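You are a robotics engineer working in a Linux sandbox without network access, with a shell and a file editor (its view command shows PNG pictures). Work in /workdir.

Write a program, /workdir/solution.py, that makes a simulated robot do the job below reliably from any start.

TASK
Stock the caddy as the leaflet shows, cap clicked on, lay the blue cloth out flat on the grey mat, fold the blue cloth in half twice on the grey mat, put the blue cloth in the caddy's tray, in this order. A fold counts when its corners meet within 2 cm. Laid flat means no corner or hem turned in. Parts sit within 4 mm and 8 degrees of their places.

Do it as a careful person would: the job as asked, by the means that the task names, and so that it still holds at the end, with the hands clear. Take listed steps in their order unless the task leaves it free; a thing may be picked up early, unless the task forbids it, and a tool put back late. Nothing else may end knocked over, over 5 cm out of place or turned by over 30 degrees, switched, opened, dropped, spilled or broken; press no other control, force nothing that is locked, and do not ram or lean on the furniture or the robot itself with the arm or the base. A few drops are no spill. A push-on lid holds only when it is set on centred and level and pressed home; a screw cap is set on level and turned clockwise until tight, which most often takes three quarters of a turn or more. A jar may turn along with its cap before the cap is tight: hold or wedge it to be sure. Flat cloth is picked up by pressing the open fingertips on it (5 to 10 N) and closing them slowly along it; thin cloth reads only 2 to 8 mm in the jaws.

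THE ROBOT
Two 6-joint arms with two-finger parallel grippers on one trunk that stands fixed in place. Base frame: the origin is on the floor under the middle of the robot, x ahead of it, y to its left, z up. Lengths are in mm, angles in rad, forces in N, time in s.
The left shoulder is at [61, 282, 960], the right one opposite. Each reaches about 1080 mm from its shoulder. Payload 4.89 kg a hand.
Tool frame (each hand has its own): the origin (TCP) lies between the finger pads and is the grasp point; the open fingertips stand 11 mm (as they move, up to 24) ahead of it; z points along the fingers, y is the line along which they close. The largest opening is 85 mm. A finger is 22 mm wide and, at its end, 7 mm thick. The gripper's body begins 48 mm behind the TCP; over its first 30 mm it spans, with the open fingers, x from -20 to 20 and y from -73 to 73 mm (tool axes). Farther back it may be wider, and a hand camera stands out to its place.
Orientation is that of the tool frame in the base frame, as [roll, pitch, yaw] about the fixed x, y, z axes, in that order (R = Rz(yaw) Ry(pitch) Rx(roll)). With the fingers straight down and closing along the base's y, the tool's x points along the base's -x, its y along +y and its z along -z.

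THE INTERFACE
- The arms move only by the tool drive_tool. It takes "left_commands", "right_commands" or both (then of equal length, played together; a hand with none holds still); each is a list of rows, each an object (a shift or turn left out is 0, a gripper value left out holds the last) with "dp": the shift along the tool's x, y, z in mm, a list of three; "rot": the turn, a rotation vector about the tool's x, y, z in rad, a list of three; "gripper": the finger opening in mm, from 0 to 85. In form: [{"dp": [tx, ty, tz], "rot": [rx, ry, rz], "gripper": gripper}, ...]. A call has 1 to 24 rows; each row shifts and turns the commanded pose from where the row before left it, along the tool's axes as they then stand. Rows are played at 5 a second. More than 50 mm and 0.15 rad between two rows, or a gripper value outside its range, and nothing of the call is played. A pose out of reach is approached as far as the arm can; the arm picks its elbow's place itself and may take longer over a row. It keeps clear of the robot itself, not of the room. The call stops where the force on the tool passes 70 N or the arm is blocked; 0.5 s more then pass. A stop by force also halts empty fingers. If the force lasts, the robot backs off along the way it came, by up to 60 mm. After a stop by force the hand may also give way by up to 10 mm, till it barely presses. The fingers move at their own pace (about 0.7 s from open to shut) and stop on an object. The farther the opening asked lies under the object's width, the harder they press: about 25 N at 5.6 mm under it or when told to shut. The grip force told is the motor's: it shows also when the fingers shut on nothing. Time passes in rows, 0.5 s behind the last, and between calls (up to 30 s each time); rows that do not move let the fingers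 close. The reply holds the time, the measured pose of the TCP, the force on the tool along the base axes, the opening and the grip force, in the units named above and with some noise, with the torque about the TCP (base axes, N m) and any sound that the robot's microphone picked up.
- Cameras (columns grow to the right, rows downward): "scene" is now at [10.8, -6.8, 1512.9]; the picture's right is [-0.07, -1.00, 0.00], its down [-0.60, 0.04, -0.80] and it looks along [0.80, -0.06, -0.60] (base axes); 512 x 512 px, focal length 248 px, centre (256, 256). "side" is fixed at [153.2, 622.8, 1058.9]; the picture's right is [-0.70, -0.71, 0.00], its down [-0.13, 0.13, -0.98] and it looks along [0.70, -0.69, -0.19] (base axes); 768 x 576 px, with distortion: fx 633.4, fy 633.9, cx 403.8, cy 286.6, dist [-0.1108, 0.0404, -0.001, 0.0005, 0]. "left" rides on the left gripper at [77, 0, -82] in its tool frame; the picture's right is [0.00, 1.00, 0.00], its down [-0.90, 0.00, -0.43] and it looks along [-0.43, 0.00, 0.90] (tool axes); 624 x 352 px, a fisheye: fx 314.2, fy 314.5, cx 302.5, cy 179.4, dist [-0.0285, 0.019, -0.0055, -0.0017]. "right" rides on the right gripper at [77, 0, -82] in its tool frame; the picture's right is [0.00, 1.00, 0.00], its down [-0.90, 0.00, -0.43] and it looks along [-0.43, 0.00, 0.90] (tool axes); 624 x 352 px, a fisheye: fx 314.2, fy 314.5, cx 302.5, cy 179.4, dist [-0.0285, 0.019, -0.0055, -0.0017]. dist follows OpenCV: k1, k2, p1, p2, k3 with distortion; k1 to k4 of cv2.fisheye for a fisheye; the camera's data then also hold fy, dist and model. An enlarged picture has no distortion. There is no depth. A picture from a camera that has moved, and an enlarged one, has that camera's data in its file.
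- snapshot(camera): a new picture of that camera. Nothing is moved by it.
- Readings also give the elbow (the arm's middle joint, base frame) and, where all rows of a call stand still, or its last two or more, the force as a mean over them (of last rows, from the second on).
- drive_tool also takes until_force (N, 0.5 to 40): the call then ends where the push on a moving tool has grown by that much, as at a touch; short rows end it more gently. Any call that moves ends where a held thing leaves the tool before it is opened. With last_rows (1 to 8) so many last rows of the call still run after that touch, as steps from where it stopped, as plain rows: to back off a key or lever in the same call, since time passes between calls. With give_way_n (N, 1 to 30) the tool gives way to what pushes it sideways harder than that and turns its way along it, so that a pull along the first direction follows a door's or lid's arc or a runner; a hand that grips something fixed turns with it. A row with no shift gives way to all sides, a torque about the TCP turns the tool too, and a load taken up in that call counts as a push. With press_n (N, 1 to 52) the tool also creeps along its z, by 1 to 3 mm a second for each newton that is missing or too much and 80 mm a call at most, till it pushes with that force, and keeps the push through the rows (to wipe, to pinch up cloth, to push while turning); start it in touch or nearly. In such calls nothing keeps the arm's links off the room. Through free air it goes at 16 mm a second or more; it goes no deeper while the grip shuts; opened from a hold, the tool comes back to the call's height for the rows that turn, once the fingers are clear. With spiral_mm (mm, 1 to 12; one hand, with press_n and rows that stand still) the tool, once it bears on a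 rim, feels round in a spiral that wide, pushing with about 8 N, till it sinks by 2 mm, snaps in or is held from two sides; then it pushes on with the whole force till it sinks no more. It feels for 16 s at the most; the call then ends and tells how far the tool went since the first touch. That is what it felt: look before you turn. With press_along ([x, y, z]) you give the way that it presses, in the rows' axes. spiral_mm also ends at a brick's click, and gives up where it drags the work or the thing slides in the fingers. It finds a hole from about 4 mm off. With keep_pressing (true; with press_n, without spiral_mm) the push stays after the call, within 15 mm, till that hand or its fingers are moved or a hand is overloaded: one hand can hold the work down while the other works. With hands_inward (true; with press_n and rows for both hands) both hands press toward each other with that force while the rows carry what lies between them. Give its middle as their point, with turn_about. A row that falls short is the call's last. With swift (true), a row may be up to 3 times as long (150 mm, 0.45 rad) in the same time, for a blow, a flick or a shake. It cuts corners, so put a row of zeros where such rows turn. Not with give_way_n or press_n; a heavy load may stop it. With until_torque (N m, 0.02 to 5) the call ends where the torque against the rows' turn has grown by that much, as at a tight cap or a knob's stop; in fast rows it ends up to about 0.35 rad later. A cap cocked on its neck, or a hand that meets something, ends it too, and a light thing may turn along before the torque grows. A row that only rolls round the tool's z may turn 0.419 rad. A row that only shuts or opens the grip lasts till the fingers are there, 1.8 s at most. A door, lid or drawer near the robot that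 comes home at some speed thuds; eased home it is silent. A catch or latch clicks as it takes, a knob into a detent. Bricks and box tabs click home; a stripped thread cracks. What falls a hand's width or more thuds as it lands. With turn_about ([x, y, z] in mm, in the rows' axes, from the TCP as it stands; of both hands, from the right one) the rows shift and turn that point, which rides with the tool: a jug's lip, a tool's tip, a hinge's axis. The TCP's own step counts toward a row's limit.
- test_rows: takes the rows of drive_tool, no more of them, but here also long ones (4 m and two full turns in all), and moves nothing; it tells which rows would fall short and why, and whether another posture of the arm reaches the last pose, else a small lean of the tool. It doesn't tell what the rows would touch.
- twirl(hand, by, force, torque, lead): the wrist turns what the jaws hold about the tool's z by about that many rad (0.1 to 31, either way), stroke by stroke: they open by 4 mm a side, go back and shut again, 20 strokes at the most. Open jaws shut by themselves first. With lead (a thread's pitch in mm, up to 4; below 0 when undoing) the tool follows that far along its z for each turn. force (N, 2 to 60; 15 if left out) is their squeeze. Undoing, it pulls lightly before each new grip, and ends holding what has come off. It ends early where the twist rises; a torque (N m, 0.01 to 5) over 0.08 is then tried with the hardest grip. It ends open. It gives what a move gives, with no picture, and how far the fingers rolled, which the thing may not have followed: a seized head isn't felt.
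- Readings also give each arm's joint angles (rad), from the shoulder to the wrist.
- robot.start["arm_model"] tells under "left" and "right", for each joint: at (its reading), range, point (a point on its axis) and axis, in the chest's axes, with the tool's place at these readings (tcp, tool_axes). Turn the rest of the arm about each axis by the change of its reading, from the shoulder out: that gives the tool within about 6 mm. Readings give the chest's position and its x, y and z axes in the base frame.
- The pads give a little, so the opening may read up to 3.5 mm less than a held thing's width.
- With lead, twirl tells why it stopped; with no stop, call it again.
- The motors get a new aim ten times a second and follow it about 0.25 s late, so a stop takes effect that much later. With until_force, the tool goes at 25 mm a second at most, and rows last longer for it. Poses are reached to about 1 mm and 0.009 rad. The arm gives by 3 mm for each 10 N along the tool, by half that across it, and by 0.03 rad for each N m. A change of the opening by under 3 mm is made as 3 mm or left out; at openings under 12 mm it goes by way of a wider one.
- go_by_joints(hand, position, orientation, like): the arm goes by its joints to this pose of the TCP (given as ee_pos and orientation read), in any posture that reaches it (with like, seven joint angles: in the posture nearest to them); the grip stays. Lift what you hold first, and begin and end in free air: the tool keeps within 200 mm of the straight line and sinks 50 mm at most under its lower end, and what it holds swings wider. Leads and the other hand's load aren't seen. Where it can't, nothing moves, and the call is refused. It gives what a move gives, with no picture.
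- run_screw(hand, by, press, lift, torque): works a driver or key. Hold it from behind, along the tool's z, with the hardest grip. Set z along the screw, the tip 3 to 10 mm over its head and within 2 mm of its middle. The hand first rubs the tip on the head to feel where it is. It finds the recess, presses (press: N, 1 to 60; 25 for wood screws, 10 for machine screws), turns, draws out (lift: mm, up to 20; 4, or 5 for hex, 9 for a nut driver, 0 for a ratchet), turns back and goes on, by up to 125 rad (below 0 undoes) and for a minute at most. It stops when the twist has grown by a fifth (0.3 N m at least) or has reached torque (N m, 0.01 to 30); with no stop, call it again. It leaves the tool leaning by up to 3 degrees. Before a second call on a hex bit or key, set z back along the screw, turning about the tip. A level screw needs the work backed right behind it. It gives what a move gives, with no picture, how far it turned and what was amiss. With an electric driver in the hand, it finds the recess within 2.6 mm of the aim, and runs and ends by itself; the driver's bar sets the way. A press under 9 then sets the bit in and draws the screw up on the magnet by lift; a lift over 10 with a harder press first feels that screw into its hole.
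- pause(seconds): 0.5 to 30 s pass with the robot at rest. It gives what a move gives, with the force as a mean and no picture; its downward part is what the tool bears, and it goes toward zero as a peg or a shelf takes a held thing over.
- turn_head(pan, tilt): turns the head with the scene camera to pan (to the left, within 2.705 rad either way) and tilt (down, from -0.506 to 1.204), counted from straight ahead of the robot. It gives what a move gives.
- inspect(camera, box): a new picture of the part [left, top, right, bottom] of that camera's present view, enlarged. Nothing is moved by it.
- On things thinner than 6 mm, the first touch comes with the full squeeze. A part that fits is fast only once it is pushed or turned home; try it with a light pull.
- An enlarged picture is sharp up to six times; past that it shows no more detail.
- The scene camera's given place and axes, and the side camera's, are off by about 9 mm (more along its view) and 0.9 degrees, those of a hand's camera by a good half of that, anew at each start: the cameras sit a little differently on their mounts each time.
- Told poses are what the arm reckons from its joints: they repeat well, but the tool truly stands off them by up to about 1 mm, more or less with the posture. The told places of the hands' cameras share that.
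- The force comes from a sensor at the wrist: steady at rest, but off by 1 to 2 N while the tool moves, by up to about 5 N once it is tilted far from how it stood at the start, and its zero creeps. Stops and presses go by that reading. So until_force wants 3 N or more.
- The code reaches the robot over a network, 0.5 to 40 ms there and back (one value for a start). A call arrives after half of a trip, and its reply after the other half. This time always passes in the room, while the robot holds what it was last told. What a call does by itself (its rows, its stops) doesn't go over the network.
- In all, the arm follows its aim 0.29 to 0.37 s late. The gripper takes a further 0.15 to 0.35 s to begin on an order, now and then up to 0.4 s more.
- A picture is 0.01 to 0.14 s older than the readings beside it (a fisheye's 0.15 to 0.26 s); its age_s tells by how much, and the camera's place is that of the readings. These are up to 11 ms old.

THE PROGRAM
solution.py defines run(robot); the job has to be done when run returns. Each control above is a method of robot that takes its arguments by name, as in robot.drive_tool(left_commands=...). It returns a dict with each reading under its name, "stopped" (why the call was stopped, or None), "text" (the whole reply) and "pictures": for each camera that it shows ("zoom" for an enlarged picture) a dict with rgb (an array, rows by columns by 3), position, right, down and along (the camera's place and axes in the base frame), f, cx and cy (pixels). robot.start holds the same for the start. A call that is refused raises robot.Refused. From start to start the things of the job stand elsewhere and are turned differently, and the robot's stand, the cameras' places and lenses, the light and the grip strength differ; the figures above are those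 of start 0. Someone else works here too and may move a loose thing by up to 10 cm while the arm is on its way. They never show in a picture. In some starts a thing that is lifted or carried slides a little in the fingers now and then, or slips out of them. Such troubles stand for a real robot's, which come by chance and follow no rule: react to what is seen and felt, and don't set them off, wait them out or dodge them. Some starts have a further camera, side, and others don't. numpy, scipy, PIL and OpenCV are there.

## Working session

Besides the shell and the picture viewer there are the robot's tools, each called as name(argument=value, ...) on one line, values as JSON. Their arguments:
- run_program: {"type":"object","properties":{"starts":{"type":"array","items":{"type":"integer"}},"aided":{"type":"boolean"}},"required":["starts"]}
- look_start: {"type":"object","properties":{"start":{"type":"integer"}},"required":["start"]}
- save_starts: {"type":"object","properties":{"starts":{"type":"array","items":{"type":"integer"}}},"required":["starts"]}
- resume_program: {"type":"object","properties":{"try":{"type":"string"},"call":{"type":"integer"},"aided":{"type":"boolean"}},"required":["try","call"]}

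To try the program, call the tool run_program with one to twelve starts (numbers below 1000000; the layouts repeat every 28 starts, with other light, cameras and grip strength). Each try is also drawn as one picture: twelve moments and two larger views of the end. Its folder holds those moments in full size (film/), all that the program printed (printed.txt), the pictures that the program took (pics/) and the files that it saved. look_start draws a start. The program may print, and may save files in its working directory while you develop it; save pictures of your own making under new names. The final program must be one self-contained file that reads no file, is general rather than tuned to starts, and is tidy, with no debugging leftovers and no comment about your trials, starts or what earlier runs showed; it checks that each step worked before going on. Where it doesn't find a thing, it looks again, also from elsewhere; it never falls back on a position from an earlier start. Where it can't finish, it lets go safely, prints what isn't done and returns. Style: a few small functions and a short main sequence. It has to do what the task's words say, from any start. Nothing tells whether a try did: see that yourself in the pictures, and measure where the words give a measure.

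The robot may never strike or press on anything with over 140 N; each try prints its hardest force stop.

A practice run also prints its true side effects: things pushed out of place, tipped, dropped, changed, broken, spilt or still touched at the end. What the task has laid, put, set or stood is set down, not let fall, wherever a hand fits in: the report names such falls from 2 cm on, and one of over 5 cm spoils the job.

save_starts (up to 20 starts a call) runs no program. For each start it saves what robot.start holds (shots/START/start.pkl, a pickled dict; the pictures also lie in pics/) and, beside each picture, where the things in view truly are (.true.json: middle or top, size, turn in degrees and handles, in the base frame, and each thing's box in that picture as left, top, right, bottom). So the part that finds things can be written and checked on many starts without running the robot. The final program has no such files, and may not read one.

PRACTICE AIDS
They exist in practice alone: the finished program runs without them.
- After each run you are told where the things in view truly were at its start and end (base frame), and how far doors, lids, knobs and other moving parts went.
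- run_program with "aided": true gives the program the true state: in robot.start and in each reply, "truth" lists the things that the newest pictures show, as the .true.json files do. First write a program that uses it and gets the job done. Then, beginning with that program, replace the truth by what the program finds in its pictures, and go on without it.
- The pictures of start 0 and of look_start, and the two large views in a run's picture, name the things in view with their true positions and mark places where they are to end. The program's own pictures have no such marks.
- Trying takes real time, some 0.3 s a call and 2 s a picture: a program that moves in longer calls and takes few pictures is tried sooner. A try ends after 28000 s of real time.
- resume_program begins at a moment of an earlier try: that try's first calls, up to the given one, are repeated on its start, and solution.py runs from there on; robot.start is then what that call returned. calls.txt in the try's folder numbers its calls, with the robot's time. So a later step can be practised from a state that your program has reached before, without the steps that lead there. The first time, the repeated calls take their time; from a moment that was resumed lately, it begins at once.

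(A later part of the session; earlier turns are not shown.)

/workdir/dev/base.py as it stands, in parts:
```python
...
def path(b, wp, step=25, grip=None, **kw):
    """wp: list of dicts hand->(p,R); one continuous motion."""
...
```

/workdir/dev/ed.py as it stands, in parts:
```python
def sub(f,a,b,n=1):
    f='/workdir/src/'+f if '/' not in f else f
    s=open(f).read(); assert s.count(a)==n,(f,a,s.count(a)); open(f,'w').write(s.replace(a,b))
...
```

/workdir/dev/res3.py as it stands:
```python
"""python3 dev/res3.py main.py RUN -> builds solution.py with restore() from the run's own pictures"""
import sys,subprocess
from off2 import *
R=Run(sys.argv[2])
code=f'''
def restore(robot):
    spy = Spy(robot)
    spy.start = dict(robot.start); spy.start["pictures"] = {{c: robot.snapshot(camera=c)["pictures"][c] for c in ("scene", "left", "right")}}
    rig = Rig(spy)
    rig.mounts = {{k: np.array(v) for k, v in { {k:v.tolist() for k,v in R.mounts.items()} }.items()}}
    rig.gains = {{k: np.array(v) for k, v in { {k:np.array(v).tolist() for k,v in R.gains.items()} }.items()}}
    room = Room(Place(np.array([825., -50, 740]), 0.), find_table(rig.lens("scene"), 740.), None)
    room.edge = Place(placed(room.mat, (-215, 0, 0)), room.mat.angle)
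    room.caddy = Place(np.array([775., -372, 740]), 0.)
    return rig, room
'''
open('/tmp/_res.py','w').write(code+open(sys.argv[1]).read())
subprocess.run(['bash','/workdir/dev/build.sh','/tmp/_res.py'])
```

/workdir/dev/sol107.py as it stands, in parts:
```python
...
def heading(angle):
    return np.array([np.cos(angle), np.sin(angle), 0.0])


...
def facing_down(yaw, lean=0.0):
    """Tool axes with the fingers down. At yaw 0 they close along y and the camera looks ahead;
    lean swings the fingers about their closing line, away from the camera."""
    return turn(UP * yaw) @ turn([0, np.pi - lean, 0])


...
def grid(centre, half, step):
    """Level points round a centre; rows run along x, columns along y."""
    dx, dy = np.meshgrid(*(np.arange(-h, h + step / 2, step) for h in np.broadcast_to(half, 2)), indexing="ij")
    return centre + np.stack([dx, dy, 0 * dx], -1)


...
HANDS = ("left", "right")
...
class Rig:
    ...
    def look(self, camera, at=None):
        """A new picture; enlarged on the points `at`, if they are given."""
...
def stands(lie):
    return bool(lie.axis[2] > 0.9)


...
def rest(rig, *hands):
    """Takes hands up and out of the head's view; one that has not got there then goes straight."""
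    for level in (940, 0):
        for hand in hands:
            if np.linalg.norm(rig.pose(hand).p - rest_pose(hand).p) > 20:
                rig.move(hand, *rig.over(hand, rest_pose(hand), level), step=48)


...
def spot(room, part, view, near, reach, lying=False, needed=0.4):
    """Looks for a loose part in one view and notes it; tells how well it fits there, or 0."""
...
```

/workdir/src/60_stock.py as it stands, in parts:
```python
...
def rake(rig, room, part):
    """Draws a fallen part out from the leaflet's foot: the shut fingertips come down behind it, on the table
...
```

```bash
cd /workdir && grep -v "^      T [^l]" runs/108_start5027/log.txt | grep -v "caddy\|inspe\|swab" | cut -c1-150 | head -120
```

```text
1 531.5 drive left=13 l[903.0, 98.4, 924.5] F[0.1, -0.5, 0.0] w0.0 g29.3
      T leaflet [[1071.0, -37.0, 873.0], 0]
2 536.3 drive left=16 l[902.6, 97.7, 768.7] F[0.4, 0.3, 0.8] w0.0 g29.5
3 541.5 drive left=23 until_force=4 l[945.9, 98.3, 767.9] F[-1.5, 0.2, 0.9] w0.0 g29.6
      T lens brush [[966.0, 99.0, 748.0], 89]
      T leaflet [[1073.0, -38.0, 873.0], 0]
4 545.8 drive left=18 l[897.6, 97.9, 923.5] F[0.6, 0.6, 0.5] w0.0 g29.8
5 548.9 drive left=12 l[599.8, 480.1, 1099.8] F[0.2, 0.3, 0.1] w0.0 g30.0
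## spot lens brush ([967.09  89.4  747.  ], [-0.08  1.    0.  ]) 0.725
## spot lens brush ([983.84  98.15 740.  ], [0. 0. 1.]) 0.251
8 554.0 drive left=14 l[978.4, 137.0, 918.2] F[0.4, 0.0, 0.9] w0.0 g29.6
9 559.4 drive left=24 until_force=3 l[978.4, 137.9, 807.0] F[-0.2, -0.2, 1.5] w0.0 g29.8 !! stopped in row 24 (left hand): the force on the tool chang
10 560.6 drive left=9 until_force=3 l[976.3, 137.1, 801.5] F[0.4, -0.3, 1.4] w0.0 g30.2 !! stopped in row 4 (left hand): the force on the tool changed
      T leaflet [[1074.0, -38.0, 873.0], 0]
11 562.9 drive left=9 until_force=3 l[958.7, 136.5, 777.7] F[-0.3, -0.7, 3.0] w0.0 g29.5 !! stopped in row 9 (left hand): the force on the tool change
      T lens brush [[967.0, 99.0, 748.0], 89]
12 566.4 drive left=14 until_force=8 l[888.4, 137.0, 778.0] F[0.1, 0.0, 1.3] w0.0 g29.9
      T lens brush [[966.0, 99.0, 748.0], 89]
13 567.5 drive left=2 l[888.4, 137.0, 778.0] F[0.0, 0.0, 1.3] w0.0 g29.8
14 570.1 drive left=10 l[888.5, 136.6, 889.8] F[-0.3, 0.0, 1.3] w0.0 g29.9
15 573.2 drive left=12 l[601.2, 480.2, 1101.4] F[-0.1, 0.1, 0.4] w0.0 g29.7
## spot lens brush ([967.59  89.15 747.  ], [-0.08  1.    0.  ]) 0.732
## spot lens brush ([984.59  98.15 740.  ], [0. 0. 1.]) 0.239
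18 578.2 drive left=14 l[976.7, 136.5, 916.5] F[-0.6, -0.3, 1.7] w0.0 g29.5
19 583.8 drive left=24 until_force=3 l[978.4, 137.0, 803.6] F[0.3, -0.1, 1.1] w0.0 g29.9 !! stopped in row 24 (left hand): the force on the tool chang
      T leaflet [[1075.0, -38.0, 873.0], 0]
20 585.4 drive left=8 until_force=3 l[972.7, 136.3, 789.8] F[-0.5, -0.1, 1.2] w0.0 g28.8 !! stopped in row 6 (left hand): the force on the tool change
      T leaflet [[1076.0, -38.0, 873.0], 0]
21 586.9 drive left=6 until_force=3 l[963.9, 136.1, 780.1] F[-0.4, 0.0, 1.6] w0.0 g29.6 !! stopped in row 5 (left hand): the force on the tool changed
22 590.4 drive left=14 until_force=8 l[894.0, 136.7, 780.4] F[-0.3, -0.3, 1.8] w0.0 g29.8
23 591.4 drive left=2 l[894.1, 136.8, 780.4] F[-0.4, -0.3, 1.5] w0.0 g29.7
24 593.9 drive left=9 l[894.3, 135.9, 890.0] F[-0.5, 0.5, 1.3] w0.0 g29.8
25 595.1 drive left=3 l[894.4, 137.1, 890.1] F[-0.5, -0.1, 1.1] w0.0 g29.9
26 598.2 drive left=12 l[600.2, 479.8, 1101.3] F[-0.1, 0.6, 0.2] w0.0 g30.0
## spot lens brush ([966.17  89.04 747.  ], [-0.04  1.    0.  ]) 0.747
## spot lens brush ([969.92  97.04 740.  ], [0. 0. 1.]) 0.222
29 603.5 drive left=14 l[977.9, 137.0, 915.8] F[-0.4, 0.1, 1.3] w0.0 g29.2
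30 609.0 drive left=24 until_force=3 l[978.0, 136.4, 798.6] F[-1.1, -0.3, 1.0] w0.0 g29.0
31 609.9 drive left=6 until_force=3 l[977.8, 136.3, 797.9] F[0.2, -0.4, 1.3] w0.0 g29.7 !! stopped in row 2 (left hand): the force on the tool changed
      T leaflet [[1077.0, -39.0, 873.0], 0]
32 611.2 drive left=7 until_force=3 l[976.5, 136.7, 792.3] F[-0.3, -0.1, 0.9] w0.0 g29.9 !! stopped in row 4 (left hand): the force on the tool change
33 612.9 drive left=7 until_force=3 l[962.5, 135.3, 779.5] F[-1.1, -0.6, 2.1] w0.0 g29.4 !! stopped in row 6 (left hand): the force on the tool change
      T lens brush [[967.0, 99.0, 748.0], 89]
34 616.4 drive left=14 until_force=8 l[893.0, 135.0, 779.9] F[-0.1, 0.1, 0.9] w0.0 g29.4
      T lens brush [[966.0, 99.0, 748.0], 89]
35 617.5 drive left=2 l[893.1, 135.0, 779.8] F[-0.1, -0.1, 1.0] w0.0 g29.2
36 620.1 drive left=10 l[893.0, 134.9, 889.9] F[-0.2, -0.4, 1.6] w0.0 g29.8
37 623.4 drive left=13 l[599.2, 479.0, 1100.6] F[0.5, 0.1, 0.3] w0.0 g29.1
## spot lens brush ([966.67  89.29 747.  ], [-0.04  1.    0.  ]) 0.750
## spot lens brush ([1000.67   98.79  740.  ], [0. 0. 1.]) 0.189
40 628.3 drive left=14 l[977.6, 136.3, 917.1] F[-0.1, -0.9, 1.2] w0.0 g29.4
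41 633.8 drive left=24 until_force=3 l[979.4, 136.7, 798.2] F[-0.2, -0.9, 1.3] w0.0 g29.7
42 634.8 drive left=6 until_force=3 l[979.3, 136.6, 796.8] F[-0.3, -0.8, 1.1] w0.0 g29.3 !! stopped in row 2 (left hand): the force on the tool change
      T leaflet [[1078.0, -39.0, 873.0], 0]
43 636.1 drive left=7 until_force=3 l[977.0, 135.6, 790.9] F[-0.8, -0.2, 1.3] w0.0 g29.1 !! stopped in row 4 (left hand): the force on the tool change
44 637.8 drive left=7 until_force=3 l[965.9, 136.5, 780.3] F[0.0, 0.2, 1.4] w0.0 g29.8 !! stopped in row 6 (left hand): the force on the tool changed 
45 641.2 drive left=14 until_force=8 l[895.6, 136.4, 780.0] F[-0.2, -0.1, 1.5] w0.0 g29.3
46 642.3 drive left=2 l[895.5, 136.2, 779.7] F[0.1, -0.2, 1.4] w0.0 g29.5
47 644.9 drive left=10 l[895.4, 136.4, 890.8] F[-0.6, -0.4, 1.4] w0.0 g29.1
48 646.2 drive left=3 l[895.8, 136.4, 889.6] F[-1.1, -0.2, 1.1] w0.0 g29.7
49 649.4 drive left=13 l[599.4, 479.1, 1100.4] F[0.2, -0.2, 0.4] w0.0 g29.2
## spot lens brush ([966.42  89.04 747.  ], [-0.04  1.    0.  ]) 0.750
## spot lens brush ([985.42  97.54 740.  ], [0. 0. 1.]) 0.221
52 655.3 drive left=14 l[977.1, 137.1, 915.9] F[-0.1, -0.1, 1.5] w0.0 g29.4
53 661.7 drive left=24 until_force=3 l[977.9, 137.4, 799.6] F[-0.2, -0.5, 0.9] w0.0 g29.3
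      T lens brush [[961.0, 36.0, 748.0], 89]
54 663.0 drive left=6 until_force=3 l[978.0, 137.1, 791.0] F[0.0, 0.0, 1.1] w0.0 g29.4 !! stopped in row 4 (left hand): the force on the tool changed 
      T leaflet [[1079.0, -39.0, 873.0], 0]
55 664.8 drive left=6 until_force=3 l[965.9, 136.1, 768.9] F[-0.3, -0.1, 0.8] w0.0 g29.7
56 666.1 drive left=3 until_force=3 l[954.3, 136.7, 768.9] F[-0.4, -0.2, 1.3] w0.0 g29.6
57 669.5 drive left=14 until_force=8 l[884.4, 136.4, 769.6] F[-0.6, -0.6, 1.3] w0.0 g29.9
58 670.6 drive left=2 l[884.3, 136.4, 769.4] F[-0.9, -0.4, 1.2] w0.0 g29.6
59 673.2 drive left=10 l[883.9, 135.4, 889.3] F[-0.5, -0.4, 0.8] w0.0 g29.9
60 674.5 drive left=3 l[883.7, 136.3, 890.3] F[-0.3, -0.6, 1.2] w0.0 g30.2
61 677.7 drive left=12 l[599.6, 480.2, 1100.2] F[0.7, 0.1, 0.1] w0.0 g29.9
## spot lens brush ([826.18 241.19 747.  ], [0.98 0.22 0.  ]) 0.330
## spot lens brush ([956.75  83.65 747.  ], [ 0.12 -0.99  0.  ]) 0.725
## spot lens brush ([976.75  66.4  740.  ], [0. 0. 1.]) 0.259
65 684.2 drive left=16 l[976.5, 37.6, 917.9] F[0.4, -0.7, 1.3] w0.0 g28.9
66 689.6 drive left=24 until_force=3 l[976.6, 37.7, 797.2] F[-0.4, -0.1, 1.3] w0.0 g30.2
67 691.0 drive left=6 until_force=3 l[976.7, 37.6, 785.7] F[0.2, -0.3, 1.0] w0.0 g29.2 !! stopped in row 5 (left hand): the force on the tool changed 
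      T leaflet [[1080.0, -40.0, 873.0], 0]
68 692.7 drive left=5 until_force=3 l[964.2, 37.0, 769.5] F[-0.3, -0.9, 1.1] w0.0 g29.4
      T lens brush [[948.0, 36.0, 748.0], 89]
69 694.0 drive left=3 until_force=3 l[951.7, 37.2, 768.2] F[-0.4, 0.1, 0.4] w0.0 g29.7
      T lens brush [[939.0, 36.0, 748.0], 89]
70 697.4 drive left=14 until_force=8 l[881.7, 37.5, 768.3] F[0.4, 0.0, 0.9] w0.0 g30.0
      T lens brush [[869.0, 38.0, 748.0], 89]
71 698.5 drive left=2 l[881.6, 37.4, 768.3] F[0.4, -0.1, 1.0] w0.0 g29.5
72 701.2 drive left=10 l[881.3, 37.3, 890.3] F[-0.6, -0.2, 1.4] w0.0 g29.8
73 704.6 drive left=14 l[599.3, 478.2, 1101.3] F[0.3, 0.4, 0.4] w0.0 g29.9
## spot lens brush ([834.25 238.   740.  ], [0. 0. 1.]) 0.235
## spot lens brush ([873.84  85.1  747.  ], [-0.08 -1.    0.  ]) 0.904
## spot lens brush ([876.09  79.85 740.  ], [0. 0. 1.]) 0.134
77 711.6 drive right=19 r[870.1, 31.5, 890.0] F[-0.2, 1.4, 0.2] w31.9 g0.1
78 712.8 drive right=3 r[869.7, 31.3, 890.4] F[0.0, 1.2, 0.1] w31.9 g0.1
79 None snaps camera=right
## spot lens brush ([878.88  85.75 747.  ], [-0.1  -0.99  0.  ]) 0.567
## grasp right lens brush [873.43  32.46 767.38] -1.673 [ 0.7   0.   -0.72]
81 714.7 drive right=4 r[873.1, 33.2, 889.5] F[-0.4, 0.6, -0.2] w31.9 g0.0
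82 715.9 drive right=3 r[873.4, 32.4, 890.1] F[-0.5, 0.9, 0.0] w31.9 g0.0
83 721.4 drive right=24 until_force=8 r[873.1, 32.1, 773.3] F[-0.5, 0.5, 0.4] w31.9 g0.0
84 722.9 drive right=4 until_force=8 r[873.3, 32.2, 768.3] F[0.1, 0.7, 0.8] w31.9 g0.1
85 724.1 drive right=3 r[873.4, 32.1, 767.6] F[-0.6, 0.5, -0.2] w31.9 g0.1
86 725.8 drive right=2 r[873.4, 32.1, 767.6] F[-0.4, 0.5, 0.1] w13.6 g40.2
      T lens brush [[875.0, 38.0, 748.0], 89]
87 730.1 drive right=18 r[780.4, -10.4, 811.1] F[0.5, -1.2, 0.4] w13.6 g39.3
      T lens brush [[786.0, -30.0, 805.0], 1]
88 731.3 drive right=3 r[779.3, -10.4, 811.2] F[0.5, -1.0, 0.4] w13.6 g39.7
      T lens brush [[785.0, -30.0, 805.0], 1]
89 732.8 drive right=4 r[779.3, -10.4, 811.2] F[0.3, -1.2, 0.5] w13.6 g40.1
90 734.5 drive right=12 until_force=4 r[779.3, -10.0, 793.7] F[0.2, -0.7, 2.3] w13.6 g39.5 !! stopped in row 6 (right hand): the force on the tool cha
      T lens brush [[785.0, -29.0, 787.0], 1]
## stand True [-0.37  0.1  -0.23]
91 735.9 drive right=2 r[779.3, -10.0, 793.7] F[0.0, -0.6, 1.2] w31.6 g0.1
      T lens brush [[785.0, -30.0, 787.0], 0]
92 738.4 drive right=9 r[779.5, -9.4, 890.1] F[0.5, -0.7, 0.6] w31.6 g0.1
93 739.6 drive right=3 r[779.6, -10.2, 889.6] F[0.7, -0.8, 0.6] w31.6 g0.2
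94 745.1 drive right=24 r[902.5, -390.6, 904.4] F[0.2, 0.2, 0.6] w70.5 g0.0
95 746.6 drive right=4 r[907.9, -407.1, 904.6] F[0.3, -0.1, 0.1] w70.5 g0.1
```

```bash
cd /workdir; cat dev/final.sh; ls src; diff -rq src dev/old107; grep -n "def rake" -A75 src/60_stock*
```

```text
#!/bin/bash
cd /workdir
python3 - <<'PY'
import glob,re,ast
parts=[]
for f in sorted(glob.glob('src/*.py')):
    s=open(f).read()
    s=''.join(l for l in s.splitlines(True) if not l.lstrip().startswith('trace('))
    parts.append(s.strip('\n'))
s='\n\n\n'.join(parts).replace('Spy(robot)','robot')+'\n'
assert 'trace' not in s and 'Spy' not in s
t=ast.parse(s)
open('solution.py','w').write(s)
# unused names
import collections
names=collections.Counter(n.id for n in ast.walk(t) if isinstance(n,ast.Name) and isinstance(n.ctx,ast.Load))
attrs=collections.Counter(n.attr for n in ast.walk(t) if isinstance(n,ast.Attribute) and isinstance(n.ctx,ast.Load))
for n in ast.walk(t):
    if isinstance(n,(ast.FunctionDef,ast.ClassDef)) and not names[n.name] and not attrs[n.name] and n.name not in('run','__init__'): print('unused def',n.name)
    if isinstance(n,ast.FunctionDef):
        st={m.id for m in ast.walk(n) if isinstance(m,ast.Name) and isinstance(m.ctx,ast.Store)}|{a.arg for a in n.args.args}
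        ld={m.id for m in ast.walk(n) if isinstance(m,ast.Name) and isinstance(m.ctx,ast.Load)}
        if st-ld-{'_','self'}: print('unused in',n.name,st-ld-{'_','self'})
for n in t.body:
    if isinstance(n,ast.Assign):
        for m in ast.walk(n.targets[0]):
            if isinstance(m,ast.Name) and not names[m.id]: print('unused const',m.id)
print(len(s.splitlines()),'lines; longest',max(map(len,s.splitlines())))
PY
python3 -c "import solution" && rm -rf __pycache__
00_head.py
10_geometry.py
20_rig.py
30_calib.py
40_parts.py
45_caddy.py
50_room.py
60_stock.py
70_seecloth.py
75_cloth.py
77_edge.py
78_flat.py
80_fold.py
90_main.py
301:def rake(rig, room, part):
302-    """Draws a fallen part out from the leaflet's foot: the shut fingertips come down behind it, on the table
303-    or on the leaflet's slope, and slide toward the robot."""
304-    lie, ahead, R = room.lies[part], heading(room.mat.angle), facing_down(room.mat.angle, 0.45)
305-    middle = at_height(lie.foot + lie.axis * part.height / 2, room.level + 7)
306-    behind = Pose(middle + (part.width + 10) * ahead - tip_ahead(0) * R[:, 2], R)
307-    free = min(clearance(Pose(behind.p - back * ahead, R), 0, room.balls(but=part)) for back in (0, 50, 100))
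308-    if stands(lie) or free < 3 or all(np.linalg.norm(ball[:3] - middle) > 70 for ball in room.walls):
309-        return
310-    hand = "left" if middle[1] > 0 else "right"
311-    rest(rig, *HANDS)
312-    if rig.move(hand, *rig.over(hand, raised(behind, HOVER), room.level + HOVER), grip=0):
313-        for back in (0, 12, 24):
314-            rig.move(hand, Pose(behind.p - back * ahead, R), step=5, until_force=3)
315-        rig.move(hand, Pose(rig.pose(hand).p - 70 * ahead, R), step=5, until_force=8)
316-    let_go(rig, room, hand, 0)
317-
318-
319-def stock_part(rig, room, part):
320-    """Brings one part to its place; what the right hand can't take as it stands goes by way of the mat.
321-    The cap counts only with its click."""
322-    for _ in range(14):
323-        lie, fetched = room.lies.get(part), False
324-        if lie and stands(lie) and plan_grasp(rig, room, "right", part, [part.lean]):
325-            hold = measure_socket(rig, room, part) and take(rig, room, "right", part, [part.lean])
326-            if hold and (seat(rig, room, hold) or part is not CAP) and is_home(rig, room, part):
327-                return room.seated.append(part)
328-        elif lie:
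329-            fetched = fetch(rig, room, part)
330-        if not fetched:
331-            if part in room.lies:
332-                rake(rig, room, part)
333-            survey_caddy(rig, room)
334-            survey(rig, room)
335-    raise Trouble("the " + part.name + " is not in its place")
336-
337-
338-def stock_caddy(rig, room):
339-    survey_caddy(rig, room)
340-    survey(rig, room)
341-    for part in LEAFLET_ORDER:
342-        stock_part(rig, room, part)
```

```bash
cd /workdir; cat src/60_stock.py | sed -n 1,300p
```

```text
# ---------------------------------------------------------------- stocking the caddy

Hold = namedtuple("Hold", "hand part lie")      # a part in a hand, and its lie in the tool's frame
YAWS = np.arange(-10, 11) * np.pi / 12
LEANS = (0, 0.3, 0.55, 0.8, 1.0, -0.3, -0.55, -0.8, -1.0)


def hand_boxes(opening):
    """One half (y > 0) of the gripper and its camera, as low and high corners in the tool's frame."""
    w = opening / 2
    return np.array([[-11, w, 8, 11, w + 9, 24], [-12, w, -14, 12, w + 17, 8], [-20, w, -48, 20, 45 + 0.7 * w, -14],
                     [-20, 0, -90, 20, 76, -46], [-42, 0, -260, 42, 42, -85], [40, 0, -125, 100, 35, -75],
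                     [-52, 0, -125, 0, 30, -78]]).reshape(-1, 2, 3)


def lowest_points(pose, opening):
    """The height of the lowest point of each of the hand's boxes."""
    up = pose.R[2] * [1, -np.sign(pose.R[2, 1]), 1]
    return pose.p[2] + (hand_boxes(opening) * up).min(1).sum(-1)


def clearance(pose, opening, balls):
    """How far the hand stays from some balls as it comes straight down to a pose."""
    if not len(balls):
        return np.inf
    balls, boxes = np.asarray(balls), hand_boxes(opening)
    local = (balls[:, :3] - pose.p - UP * np.arange(0, 81, 20)[:, None, None]) @ pose.R
    local[..., 1] = abs(local[..., 1])
    outside = np.maximum(boxes[:, 0] - local[..., None, :], local[..., None, :] - boxes[:, 1]).clip(0)
    return (np.linalg.norm(outside, axis=-1) - balls[:, 3:]).min()


def roomiest(room, hand, part, choices):
    """Of (pose, cost) choices for handling a part, the one in reach that keeps best clear of things."""
    opening, best, least = part.width + 18, None, np.inf
    hard = room.balls(but=part) + room.walls
    for pose, cost in choices:
        hover = Pose(at_height(pose.p, max(room.level + HOVER, pose.p[2] + 60)), pose.R)
        if cost - 25 > least or min(slack(hand, pose), slack(hand, hover)) < 0 or abs(yaw_of(pose.R)) > 2.65:
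            continue
        free = min(clearance(pose, opening, hard), lowest_points(pose, opening)[2:].min() - room.level - 5)
        cost -= min(free, 15) + min(clearance(pose, opening, room.heap), 10)
        if free > 3 and cost < least:
            best, least = pose, cost
    return best


def plan_grasp(rig, room, hand, part, leans):
    """A pose for taking a part; the leans are counted from the part's axis."""
    lie = room.lies[part]
    frame = turn(UP * angle_of(lie.axis)) @ turn([0, np.arccos(min(1, lie.axis[2])), 0])
    point, choices = lie.foot + lie.axis * part.hold_at, []
    for lean in leans:
        for yaw in YAWS if stands(lie) else (0, np.pi):
            R = frame @ facing_down(yaw, lean)
            pose = Pose(point - 8 * R[:, 2], R)
            sunk = room.level_at(point) + 2.5 - lowest_points(pose, part.width + 18)[0]
            twist = abs(yaw_of(R) - yaw_of(rig.pose(hand).R))
            if sunk < 18:
                choices.append((raised(pose, max(sunk, 0)), 8 * abs(lean) + 3 * (lean < 0) + 2 * twist))
    return roomiest(room, hand, part, choices)


def upright_poses(hold, foot, yaws):
    """Poses of the hand that stand the held part on a point."""
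    across = np.array([0.0, 1.0, 0.0])
    R = np.array([np.cross(across, hold.lie.axis), across, hold.lie.axis])
    return [Pose(foot - turn(UP * yaw) @ R @ hold.lie.foot, turn(UP * yaw) @ R) for yaw in yaws]


def close_look(rig, room, hand, part):
    """Finds a part, and its neighbours, with the camera of the hand that hovers over it."""
    lie, wide = room.lies[part], rig.look(hand)
    near = lie.foot + lie.axis * part.hold_at
    for other, place in list(room.lies.items()):
        if other is not part and stands(place) and np.linalg.norm(place.foot - lie.foot) < 200:
            if not spot(room, other, wide, place.foot, 6):
                spot(room, other, wide, place.foot, 110, needed=0.6)
    view = rig.look(hand, at=grid(near, 65, 65))
    return any(spot(room, part, seen, near, reach, lying=True, needed=needed)
               for seen, reach, needed in ((view, 12, 0.4), (view, 50, 0.4), (wide, 150, 0.4), (view, 12, 0.28)))


def take(rig, room, hand, part, leans):
    """Grips a part; returns the hold, or None if the part has to be looked for again."""
    opening, hover = part.width + 18, None
    rest(rig, *(other for other in HANDS if other != hand))
    for _ in range(4):
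        grasp = plan_grasp(rig, room, hand, part, leans)
        if grasp is None:
            return None
        last, hover = hover, Pose(at_height(grasp.p, room.level + HOVER), grasp.R)
        if last and np.linalg.norm(last.p - hover.p) < 12 and np.allclose(last.R, hover.R, atol=0.3):
            break
        rig.move(hand, *rig.over(hand, hover, hover.p[2]), grip=opening, exact=True)
        if not close_look(rig, room, hand, part):
            return None
    else:
        return None
    trace("grasp", hand, part.name, grasp.p, yaw_of(grasp.R), grasp.R[2])
    rig.move(hand, hover, exact=True)
    if rig.move(hand, grasp, step=5, until_force=8, exact=True):
        rig.grip([hand], 0)
        if 0.65 * part.width < rig.width(hand) < part.width + 3:
            now, lie = rig.pose(hand), room.lies.pop(part)
            return Hold(hand, part, Lie((lie.foot - now.p) @ now.R * [1, 0, 1], unit(lie.axis @ now.R * [1, 0, 1])))
    let_go(rig, room, hand, opening)
    return None


def let_go(rig, room, hand, opening):
    rig.grip([hand], opening)
    now = rig.pose(hand)
    rig.move(hand, raised(now, 30), Pose(at_height(now.p, max(room.level + HOVER, now.p[2] + 60)), now.R),
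             step=20, exact=True)


def holding(rig, hold):
    return rig.width(hold.hand) > 0.6 * hold.part.width and "left the tool" not in str(rig.reading["stopped"])


def lie_at(hold, pose):
    return Lie(pose.p + pose.R @ hold.lie.foot, pose.R @ hold.lie.axis)


def has_slid(rig, room, hold):
    """Tells whether a look shows the part shifted in the fingers; it is then taken to hang well lower.
    The white cap doesn't show against the tray, and a part is taken anew twice at the most."""
    if hold.part is CAP or room.slid.count(hold.part) > 1:
        return False
    if shows_at(hold.part, rig.look(hold.hand), lie_at(hold, rig.pose(hold.hand))):
        return False
    room.slid.append(hold.part)
    hold.lie.foot[:] -= 25 * hold.lie.axis
    return True


def lowest_way(room, hold, pose):
    """A pose, raised till the held part and the hand are clear of the table and of what stands on it."""
    things = np.array(room.balls() + room.heap)
    own = np.array(hold.part.balls(lie_at(hold, pose)))
    least = room.level + 10 - min((own[:, 2] - own[:, 3]).min(), lowest_points(pose, hold.part.width).min())
    for dz in np.arange(max(least, 0), 200, 5):
        gaps = np.linalg.norm(own[:, None, :3] + UP * dz - things[:, :3], axis=-1) - own[:, 3:] - things[:, 3]
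        if gaps.min() > 10 and clearance(raised(pose, dz), hold.part.width, things) > 4:
            break
    return raised(pose, dz)


def carry(rig, room, hold, *goals):
    """Carries a part through poses, no higher than the things on the way need; tells whether it is still held."""
    stops = [rig.pose(hold.hand), *goals]
    way = [lowest_way(room, hold, between(a, b, t)) for a, b in zip(stops, stops[1:])
           for t in np.linspace(0, 1, 2 + int(np.linalg.norm(b.p - a.p) / 20 + abs(yaw_of(b.R) - yaw_of(a.R)) / 0.3))]
    heights = ndimage.maximum_filter1d([pose.p[2] for pose in way], 3)
    rig.move(hold.hand, *(Pose(at_height(pose.p, z), pose.R) for pose, z in zip(way, heights)), step=22, exact=True)
    return holding(rig, hold)


def lower(rig, hold, goal, force):
    """Lowers the held part till it touches; tells how far over the goal that was, or None if it is lost."""
    rig.move(hold.hand, Pose(at_height(goal.p, rig.pose(hold.hand).p[2]), goal.R), exact=True)
    if holding(rig, hold):
        rig.move(hold.hand, raised(goal, -40), step=5, until_force=force)
    return rig.pose(hold.hand).p[2] - goal.p[2] if holding(rig, hold) else None


def free_spot(room):
    """A place on the mat that both hands reach, well away from the other parts."""
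    spots = [placed(room.mat, (dx, dy, 0)) for dx in (-40, -120, 20) for dy in (20, -70, 110)]
    things = np.array([ball[:3] for ball in room.balls() + room.heap])
    return max(spots, key=lambda p: min(100, np.linalg.norm((things - p)[:, :2], axis=1).min()))


def set_down(rig, room, hold, goal):
    """Carries the held part to a pose and lets go; tells whether it got there."""
    arrived = carry(rig, room, hold, goal) and lower(rig, hold, goal, 4) is not None
    trace("stand", arrived, rig.pose(hold.hand).p - goal.p)
    room.lies[hold.part] = lie_at(hold, goal)
    let_go(rig, room, hold.hand, hold.part.width + 18)
    return arrived


def stand_on_mat(rig, room, hold):
    yaw = yaw_of(rig.pose(hold.hand).R)
    choices = [(pose, abs(yaw_of(pose.R) - yaw) - min(0, slack(hold.hand, pose))) for pose in upright_poses(hold, free_spot(room), YAWS)]
    return set_down(rig, room, hold, roomiest(room, hold.hand, hold.part, choices) or min(choices, key=lambda c: c[1])[0])


def swing_round(rig, room, hold):
    """Lays a fallen part that points away from the robot on the mat, turned so that it can be stood up."""
    now = rig.pose(hold.hand)
    swing = np.copysign(2.3, yaw_of(now.R)) - yaw_of(now.R)
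    return set_down(rig, room, hold, Pose(at_height(free_spot(room), now.p[2]), turn(UP * swing) @ now.R))


def measure_socket(rig, room, part):
    """Measures with the empty right hand's camera where a part has to go: its socket's rim or, for the cap, the cleaner."""
    for _ in range(3):
        foot = room.home(part).foot
        pose = Pose(at_height(foot, room.level + HOVER + 15), facing_down(room.caddy.angle + np.pi / 2))
        rest(rig, "left")
        rig.move("right", *rig.over("right", pose, pose.p[2]), grip=70, exact=True)
        view = rig.look("right", at=[foot + UP * z + dxy for z in (0, 100) for dxy in grid(0, 35, 35)])
        if part is CAP:
            lie, score = find_standing(CLEANER, view, room.home(CLEANER).foot, 12)
            centre = room.caddy.centre + lie.foot - room.home(CLEANER).foot
        else:
            centre, score = climb(lambda at, margin: rims_match(view, at, room.caddy.angle, margin, [part.socket]),
                                  room.caddy.centre, ((15, 1.5, 2.0), (1.5, 0.25, 0.8)))
        trace("socket", part.name, centre, score)
        if score > (0.35 if part is CAP else 0.55):
            room.caddy = Place(centre, room.caddy.angle)
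            return True
        survey_caddy(rig, room)
    return False


def follow_caddy(rig, room):
    """Tells whether the right hand's camera shows the caddy clearly elsewhere, and if so notes its new place."""
    view = rig.look("right")
    caddy, score = fit_caddy(view, room.caddy, 120)
    old = outline_match(view, room.caddy.centre[None], room.caddy.angle, 6)[0]
    trace("follow", caddy, score, old)
    moved = score > max(0.45, old + 0.2)
    if moved:
        room.caddy = caddy
    return moved


def push_home(rig, hold, goal):
    """Lowers a part into its socket, or the cap onto the cleaner, feeling for the way in if need be."""
    cap, hand, rig.sounds = hold.part is CAP, hold.hand, ""
    gap = lower(rig, hold, goal, 8)
    trace("gap", gap)
    if gap is not None and gap > (6 if cap else 14) and not rig.heard_click():
        rig.drive({hand: [{}, {}]}, press_n=9, spiral_mm=5)
        gap = rig.pose(hand).p[2] - goal.p[2] if holding(rig, hold) else None
        trace("gap after spiral", gap)
    inside = gap is not None and abs(gap) <= 14
    if not (inside and cap):
        return inside
    for force in (20, 30):
        if not rig.heard_click():
            rig.move(hand, raised(rig.pose(hand), -force), step=2, until_force=force)
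    rig.move(hand, raised(rig.pose(hand), goal.p[2] - rig.pose(hand).p[2]), step=2, until_force=10)
    return rig.heard_click()


def seat(rig, room, hold):
    """Takes the held part to its place in the caddy, with a look at it before the tray and before its socket.
    Where that fails, it goes back on the mat."""
    for _ in range(3):
        foot, yaws = room.home(hold.part).foot, [room.caddy.angle + np.pi / 2]
        goal, = upright_poses(hold, foot, yaws)
        stops = placed(room.caddy, [(40, TRAY_SIDE / 2 + 50, 0), (SOCKETS[hold.part.socket] - [70, 0, RIM])])
        if any(not carry(rig, room, hold, *upright_poses(hold, stop, yaws)) or has_slid(rig, room, hold) for stop in stops):
            break
        if not follow_caddy(rig, room):
            if carry(rig, room, hold, goal) and push_home(rig, hold, goal):
                dragged = at_height(rig.pose(hold.hand).p - goal.p, 0)
                room.caddy = Place(room.caddy.centre + dragged, room.caddy.angle)
                let_go(rig, room, hold.hand, hold.part.width + 14)
                return True
            break
    if holding(rig, hold):
        stand_on_mat(rig, room, hold)
    else:
        let_go(rig, room, hold.hand, hold.part.width + 14)
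    return False


def is_home(rig, room, part):
    """Tells whether the head sees a part standing in its place; before that is denied, the caddy is looked for anew."""
    rest(rig, *HANDS)
    for _ in range(2):
        foot = room.home(part).foot
        view = rig.look("scene", at=grid(foot + 40 * UP, 150, 150))
        score = match(part, view, grid(foot, 6, 1).reshape(-1, 3), UP, 1.5, hidden=RIM * (part is not CAP)).max()
        trace("home", part.name, score)
        if score > 0.3:
            return True
        survey_caddy(rig, room)
    return False


def fetch(rig, room, part):
    """Moves a part, or else the nearest one that is in its way, to the middle of the mat."""
    foot = room.lies[part].foot
    distances = {other: np.linalg.norm(lie.foot - foot) for other, lie in room.lies.items()}
    for mover in sorted((other for other in distances if distances[other] < 150), key=distances.get):
        slanted = [lean for lean in LEANS if abs(lean) >= mover.lean and (lean > -1 or mover is not CAP)]
        for leans, put in ((slanted, stand_on_mat), ([np.pi / 2], swing_round))[:2 - stands(room.lies[mover])]:
            for hand in HANDS if room.lies[mover].foot[1] > 0 else HANDS[::-1]:
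                if plan_grasp(rig, room, hand, mover, leans):
                    hold = take(rig, room, hand, mover, leans)
                    return hold is not None and put(rig, room, hold)
    return False
```

```bash
cd /workdir; cat src/50_room.py
```

```text
# ---------------------------------------------------------------- what is on the table

HOVER = 150.0                                   # TCP over the table, with the fingers clear of all parts


class Room:
    def __init__(self, mat, table, edge):
        self.mat, self.table, self.edge = mat, table, edge
        self.level = mat.centre[2]
        self.caddy = None
        self.cloth = mat.centre                 # where the cloth was last seen or put
        self.tried = []                         # tips of the cloth that were of no use
        self.lies = {}                          # where each loose part was last seen or put
        self.seated, self.slid = [], []         # parts that are in place, and those that slid in the fingers
        self.walls, self.heap = [], []          # balls for the leaflet, and for the cloth

    def home(self, part):
        """Where a part belongs."""
        return Lie(placed(self.caddy, at_height(SOCKETS[part.socket], FLOOR + CAP_SEAT * (part is CAP))), UP)

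    def balls(self, but=None, paint=None):
        """The parts and the sockets as balls; with a paint, only the pieces that have it."""
        lies = {**self.lies, **{part: self.home(part) for part in self.seated}}
        balls = [ball for part, lie in lies.items() if part is not but for ball in part.balls(lie, paint)]
        if paint in ("white", None):
            balls += [(*placed(self.caddy, at - UP * r), r) for at, (_, r) in zip(SOCKETS, SOCKET_RADII)]
        if paint is None:
            balls += [(*placed(self.caddy, top - UP * 4), 4) for top, _ in OUTLINE]
        return balls

    def level_at(self, p):
        """The height of what lies under a point: the table, or the caddy's floor."""
        x, y, _ = (p - self.caddy.centre) @ turn(UP * self.caddy.angle)
        return self.level + FLOOR * bool(-108 < x < 158 and abs(y) < 108)


def rest(rig, *hands):
    """Takes hands up and out of the head's view; one that has not got there then goes straight."""
    for level in (940, 0):
        for hand in hands:
            if np.linalg.norm(rig.pose(hand).p - rest_pose(hand).p) > 20:
                rig.move(hand, *rig.over(hand, rest_pose(hand), level), step=48)


def camera_over(hand, target, height, yaws):
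    """A pose in reach from which the hand's camera sees a point in the middle of its picture."""
    poses = []
    for lean in (0.0, 0.2, 0.4, 0.6):
        for yaw in yaws:
            R = facing_down(yaw, lean)
            sight = R @ unit([-0.3, 0, 1])
            poses.append(Pose(target + sight * height / sight[2] - R @ [77, 0, -82], R))
    return next((pose for pose in poses if slack(hand, pose) > 0 and pose.p[0] > 450), None)


def sightings(rig, room, first=None):
    """Yields views of the table, each with the middle and reach of the patch that it shows:
    from the head, and then from the hands."""
    patches = [room.mat.centre + [40, dy, 0] for dy in (400, 0, -400, 800, -800)]
    patches = [patch for patch in patches if within(room.table, patch) > 80]
    if first is not None:
        patches.sort(key=lambda patch: np.linalg.norm(patch - first))
    rest(rig, *HANDS)
    for patch in patches:
        yield rig.look("scene", at=grid(patch + UP * 20, 270, 270)), patch, 270
    for patch in patches:
        hand = "left" if patch[1] > 0 else "right"
        for yaw in (0.0, -SIDE[hand]):
            pose = camera_over(hand, patch, 400, [yaw])
            if pose and rig.move(hand, *rig.over(hand, pose, room.level + 250), grip=85, exact=True):
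                yield rig.look(hand), patch, 270
        rest(rig, hand)


def note_clutter(room, view, patch, reach):
    """Notes the cloth, and the leaflet that leans back from its foot, as things to keep clear of."""
    points = grid(patch + [60, 0, 0], (reach + 60, reach), 6)
    rgb = view.sample(points)
    on_mat = abs((points - room.mat.centre) @ turn(UP * room.mat.angle))[..., :2].max(-1) < MAT_SIDE / 2 + 8
    light = tones(rgb)[2]
    grey = on_mat & (light < np.nanmedian(np.r_[light[on_mat], 0]) + 0.35)
    pale = ndimage.binary_closing((painted("white", rgb) > 0.3) & ~grey, iterations=2)
    pale = ndimage.binary_opening(pale, np.ones((25, 6)))
    foot = pale & ~np.roll(pale, 1, 0) & (np.linalg.norm(points - room.caddy.centre, axis=-1) > 210)
    heap = view.onto(points[opened(painted("blue", rgb) > 0.5, 3)][::3], room.level + 22)
    room.heap = [b for b in room.heap if abs(b[1] - patch[1]) > reach] + [np.r_[p, 10] for p in heap]
    room.walls = [b for b in room.walls if abs(b[1] - patch[1]) > reach] + \
                 [np.r_[p + z * np.array([0.35, 0, 1]), 4] for p in points[foot][::2] for z in range(10, 280, 20)]


def spot(room, part, view, near, reach, lying=False, needed=0.4):
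    """Looks for a loose part in one view and notes it; tells how well it fits there, or 0."""
    view = only_table(view, room.table, room.level, room.balls(but=part, paint=part.body))
    near = at_height(near, room.level_at(near))
    last = room.lies.get(part, Lie(near, UP))
    lie, score = find_standing(part, view, near, reach)
    if lying and score < 0.7:
        fallen, fit = find_lying(part, view, near, reach)
        lie, score = (fallen, fit) if fit > score + (0.1 if stands(last) else -0.1) else (lie, score)
    trace("spot", part.name, lie, score)
    if score > needed:
        room.lies[part] = cap_lie(view, lie, last.axis) if part is CAP else lie
    return score * (score > needed)


def survey(rig, room):
    """Looks over the table till all loose parts are found; the clearest sight of each counts. From afar, a tall part
    that stands looks much like one that lies along the line of sight; it is taken to stand."""
    fits = {part: 0.4 for part in SEARCH_ORDER if part not in room.seated}
    room.lies.clear()
    for view, patch, reach in sightings(rig, room):
        from_head = view.position[0] < 300
        if from_head:
            note_clutter(room, view, patch, reach)
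        for part, fit in fits.items():
            fit = fit < 0.55 and spot(room, part, view, patch, reach, lying=True, needed=fit)
            if fit:
                fits[part] = fit
                if part is not CAP and not stands(room.lies[part]):
                    spot(room, part, view, room.lies[part].foot, 30, needed=max(0.5, fit - 0.2))
        if min(fits.values()) > (0.55 if from_head else 0.45):
            return


def survey_caddy(rig, room):
    first = room.caddy.centre if room.caddy else room.mat.centre - [0, 400, 0]
    for view, patch, reach in sightings(rig, room, first):
        caddy, score = find_caddy(view, patch, reach)
        trace("caddy", caddy, score)
        if score > 0.6:
            room.caddy = caddy
            return
    raise Trouble("the caddy is not found")


def touch_table(rig, hand, spot):
    """The table's height, felt with the shut fingertips."""
    start = Pose(spot + UP * (tip_ahead(0) + 45), facing_down(0))
    rig.move(hand, *rig.over(hand, start, spot[2] + 220), grip=0)
    for depth, step in ((100, 5), (8, 1)):
        rig.move(hand, raised(rig.pose(hand), -depth), step=step, until_force=4)
        if not rig.reading["stopped"]:
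            raise Trouble("the table is not felt")
        level = rig.pose(hand).p[2] - tip_ahead(0) + 0.3 * max(0, rig.reading[hand + "_wrist_force"][2])
        rig.move(hand, raised(rig.pose(hand), 4))
    return level


def find_mat(rig):
    """The mat's rough place and the head's view of it, whichever colour cast the head's camera has."""
    rest(rig, *HANDS)
    for pan, tilt in ((-0.05, 0.72), (0.3, 0.6), (-0.4, 0.6), (0, 0.95)):
        rig.turn_head(pan, tilt)
        for cast in (1, 1.2, 0.83, 1.44, 0.7):
            rig.gains["scene"] = np.array([cast, 1, cast ** -0.6])
            mat = guess_mat(rig.lens("scene"))
            if mat is not None:
                rig.gains["scene"] = white_balance(rig.lens("scene"), mat)
                view = rig.look("scene", at=grid(mat.centre, 270, 270))
                _, mat, support = calibrate([view], mat, [100, 100, 50, 0.3], (3, 0.005))
                trace("mat", cast, mat, support)
                if support > 70:
                    return mat, view
    raise Trouble("the mat is not found")


def seat_camera(rig, hand, mat):
    """Calibrates a hand's camera on the mat's edges; returns the mat's place by it, and its views."""
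    views, s = [], SIDE[hand]
    for dx, dy, height, yaw in ((-90, 0, 290, 0), (-150, -120, 165, 1.57), (-150, 160, 165, -1.57),
                                (30, 150, 165, -2.6), (40, 140, 165, 0)):
        pose = Pose(placed(mat, (dx, s * dy, height)), facing_down(s * yaw))
        if slack(hand, pose) > 0 and rig.move(hand, *rig.over(hand, pose, mat.centre[2] + HOVER), grip=85, exact=True):
            rig.look(hand)
            if not views:
                rig.gains[hand] = white_balance(rig.lens(hand), mat)
            views.append(rig.lens(hand))
    rest(rig, hand)
    rig.mounts[hand], mat, support = calibrate(views, mat, [50, 50, 0.3, 0.1], (5, 0.009))
    trace("calib", hand, rig.mounts[hand], mat, support)
    if support < 100:
        raise Trouble("the mat's edges are not seen")
    return mat, views


def get_bearings(rig):
    """Finds the mat and the table's height, and by them how the three cameras truly sit."""
    mat, overview = find_mat(rig)
    level = touch_table(rig, "right", placed(mat, (-80, -60, 0)))
    places, views = zip(*(seat_camera(rig, hand, Place(at_height(mat.centre, level), mat.angle)) for hand in HANDS[::-1]))
    mat = Place(at_height(np.mean([place.centre for place in places], 0), level), np.mean([place.angle for place in places]))
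    rig.mounts["scene"], _, _ = calibrate([overview], mat, [0.3, 0.3, 0.3, 0.001], (9, 0.016))
    rig.gains["scene"] = white_balance(overview, mat)
    table, edge = find_table(rig.lens("scene"), level), find_edge(sum(views, []), mat)
    trace("edge", edge)
    trace("table", *(rig.mounts[c].round(5).tolist() for c in ("scene", "left", "right")))
    trace("gains", {k: np.round(v, 3).tolist() for k, v in rig.gains.items()})
    if table is None or edge is None:
        raise Trouble("the table's edge is not seen")
    return Room(mat, table, edge)
```

```bash
cd /workdir; cat /tmp/m1.py; python3 - <<'PY'
import sys; sys.path.insert(0,'dev')
from ed import sub
sub('src/60_stock.py','''    lie, ahead, R = room.lies[part], heading(room.mat.angle), facing_down(room.mat.angle, 0.45)
''','''    near = room.lies[part].foot
    rest(rig, *HANDS)
    spot(room, part, rig.look("scene", at=grid(near, 160, 160)), near, 110, lying=True)
    lie, ahead, R = room.lies[part], heading(room.mat.angle), facing_down(room.mat.angle, 0.45)
''')
sub('src/60_stock.py','''    hand = "left" if middle[1] > 0 else "right"
    rest(rig, *HANDS)
''','''    hand = "left" if middle[1] > 0 else "right"
''')
sub('src/60_stock.py','''            if part in room.lies:
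                rake(rig, room, part)''','''            if part in room.lies and not stands(room.lies[part]):
                rake(rig, room, part)''')
PY
cat dev/ed.py; sed -n 298,325p src/60_stock.py; python3 dev/res3.py /tmp/m1.py 105_start5027
```

```text
def run(robot):
    rig, room = restore(robot)
    room.seated = [CLEANER, CAP, BLOWER]
    R = facing_down(0, 0.1)
    at = lambda x, z: Pose(np.array([x, 98., z]) - 24 * R[:, 2], R)
    rest(rig, *HANDS)
    rig.move("left", at(905, 900), grip=0)
    rig.move("left", at(905, 744), step=10)
    rig.move("left", at(950, 744), step=2, until_force=4)
    rig.move("left", at(935, 760), at(900, 900), step=10)
    survey_caddy(rig, room)
    survey(rig, room)
    stock_part(rig, room, BRUSH)
    withdraw(rig)
def sub(f,a,b,n=1):
    f='/workdir/src/'+f if '/' not in f else f
    s=open(f).read(); assert s.count(a)==n,(f,a,s.count(a)); open(f,'w').write(s.replace(a,b))
def cut(f,a,b,new):
    f='/workdir/src/'+f if '/' not in f else f
    s=open(f).read(); i=s.index(a); j=s.index(b,i) if b else len(s); open(f,'w').write(s[:i]+new+s[j:])
    return False


def rake(rig, room, part):
    """Draws a fallen part out from the leaflet's foot: the shut fingertips come down behind it, on the table
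    or on the leaflet's slope, and slide toward the robot."""
    near = room.lies[part].foot
    rest(rig, *HANDS)
    spot(room, part, rig.look("scene", at=grid(near, 160, 160)), near, 110, lying=True)
    lie, ahead, R = room.lies[part], heading(room.mat.angle), facing_down(room.mat.angle, 0.45)
    middle = at_height(lie.foot + lie.axis * part.height / 2, room.level + 7)
    behind = Pose(middle + (part.width + 10) * ahead - tip_ahead(0) * R[:, 2], R)
    free = min(clearance(Pose(behind.p - back * ahead, R), 0, room.balls(but=part)) for back in (0, 50, 100))
    if stands(lie) or free < 3 or all(np.linalg.norm(ball[:3] - middle) > 70 for ball in room.walls):
        return
    hand = "left" if middle[1] > 0 else "right"
    if rig.move(hand, *rig.over(hand, raised(behind, HOVER), room.level + HOVER), grip=0):
        for back in (0, 12, 24):
            rig.move(hand, Pose(behind.p - back * ahead, R), step=5, until_force=3)
        rig.move(hand, Pose(rig.pose(hand).p - 70 * ahead, R), step=5, until_force=8)
    let_go(rig, room, hand, 0)


def stock_part(rig, room, part):
    """Brings one part to its place; what the right hand can't take as it stands goes by way of the mat.
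    The cap counts only with its click."""
    for _ in range(14):
        lie, fetched = room.lies.get(part), False
1979 solution.py
```

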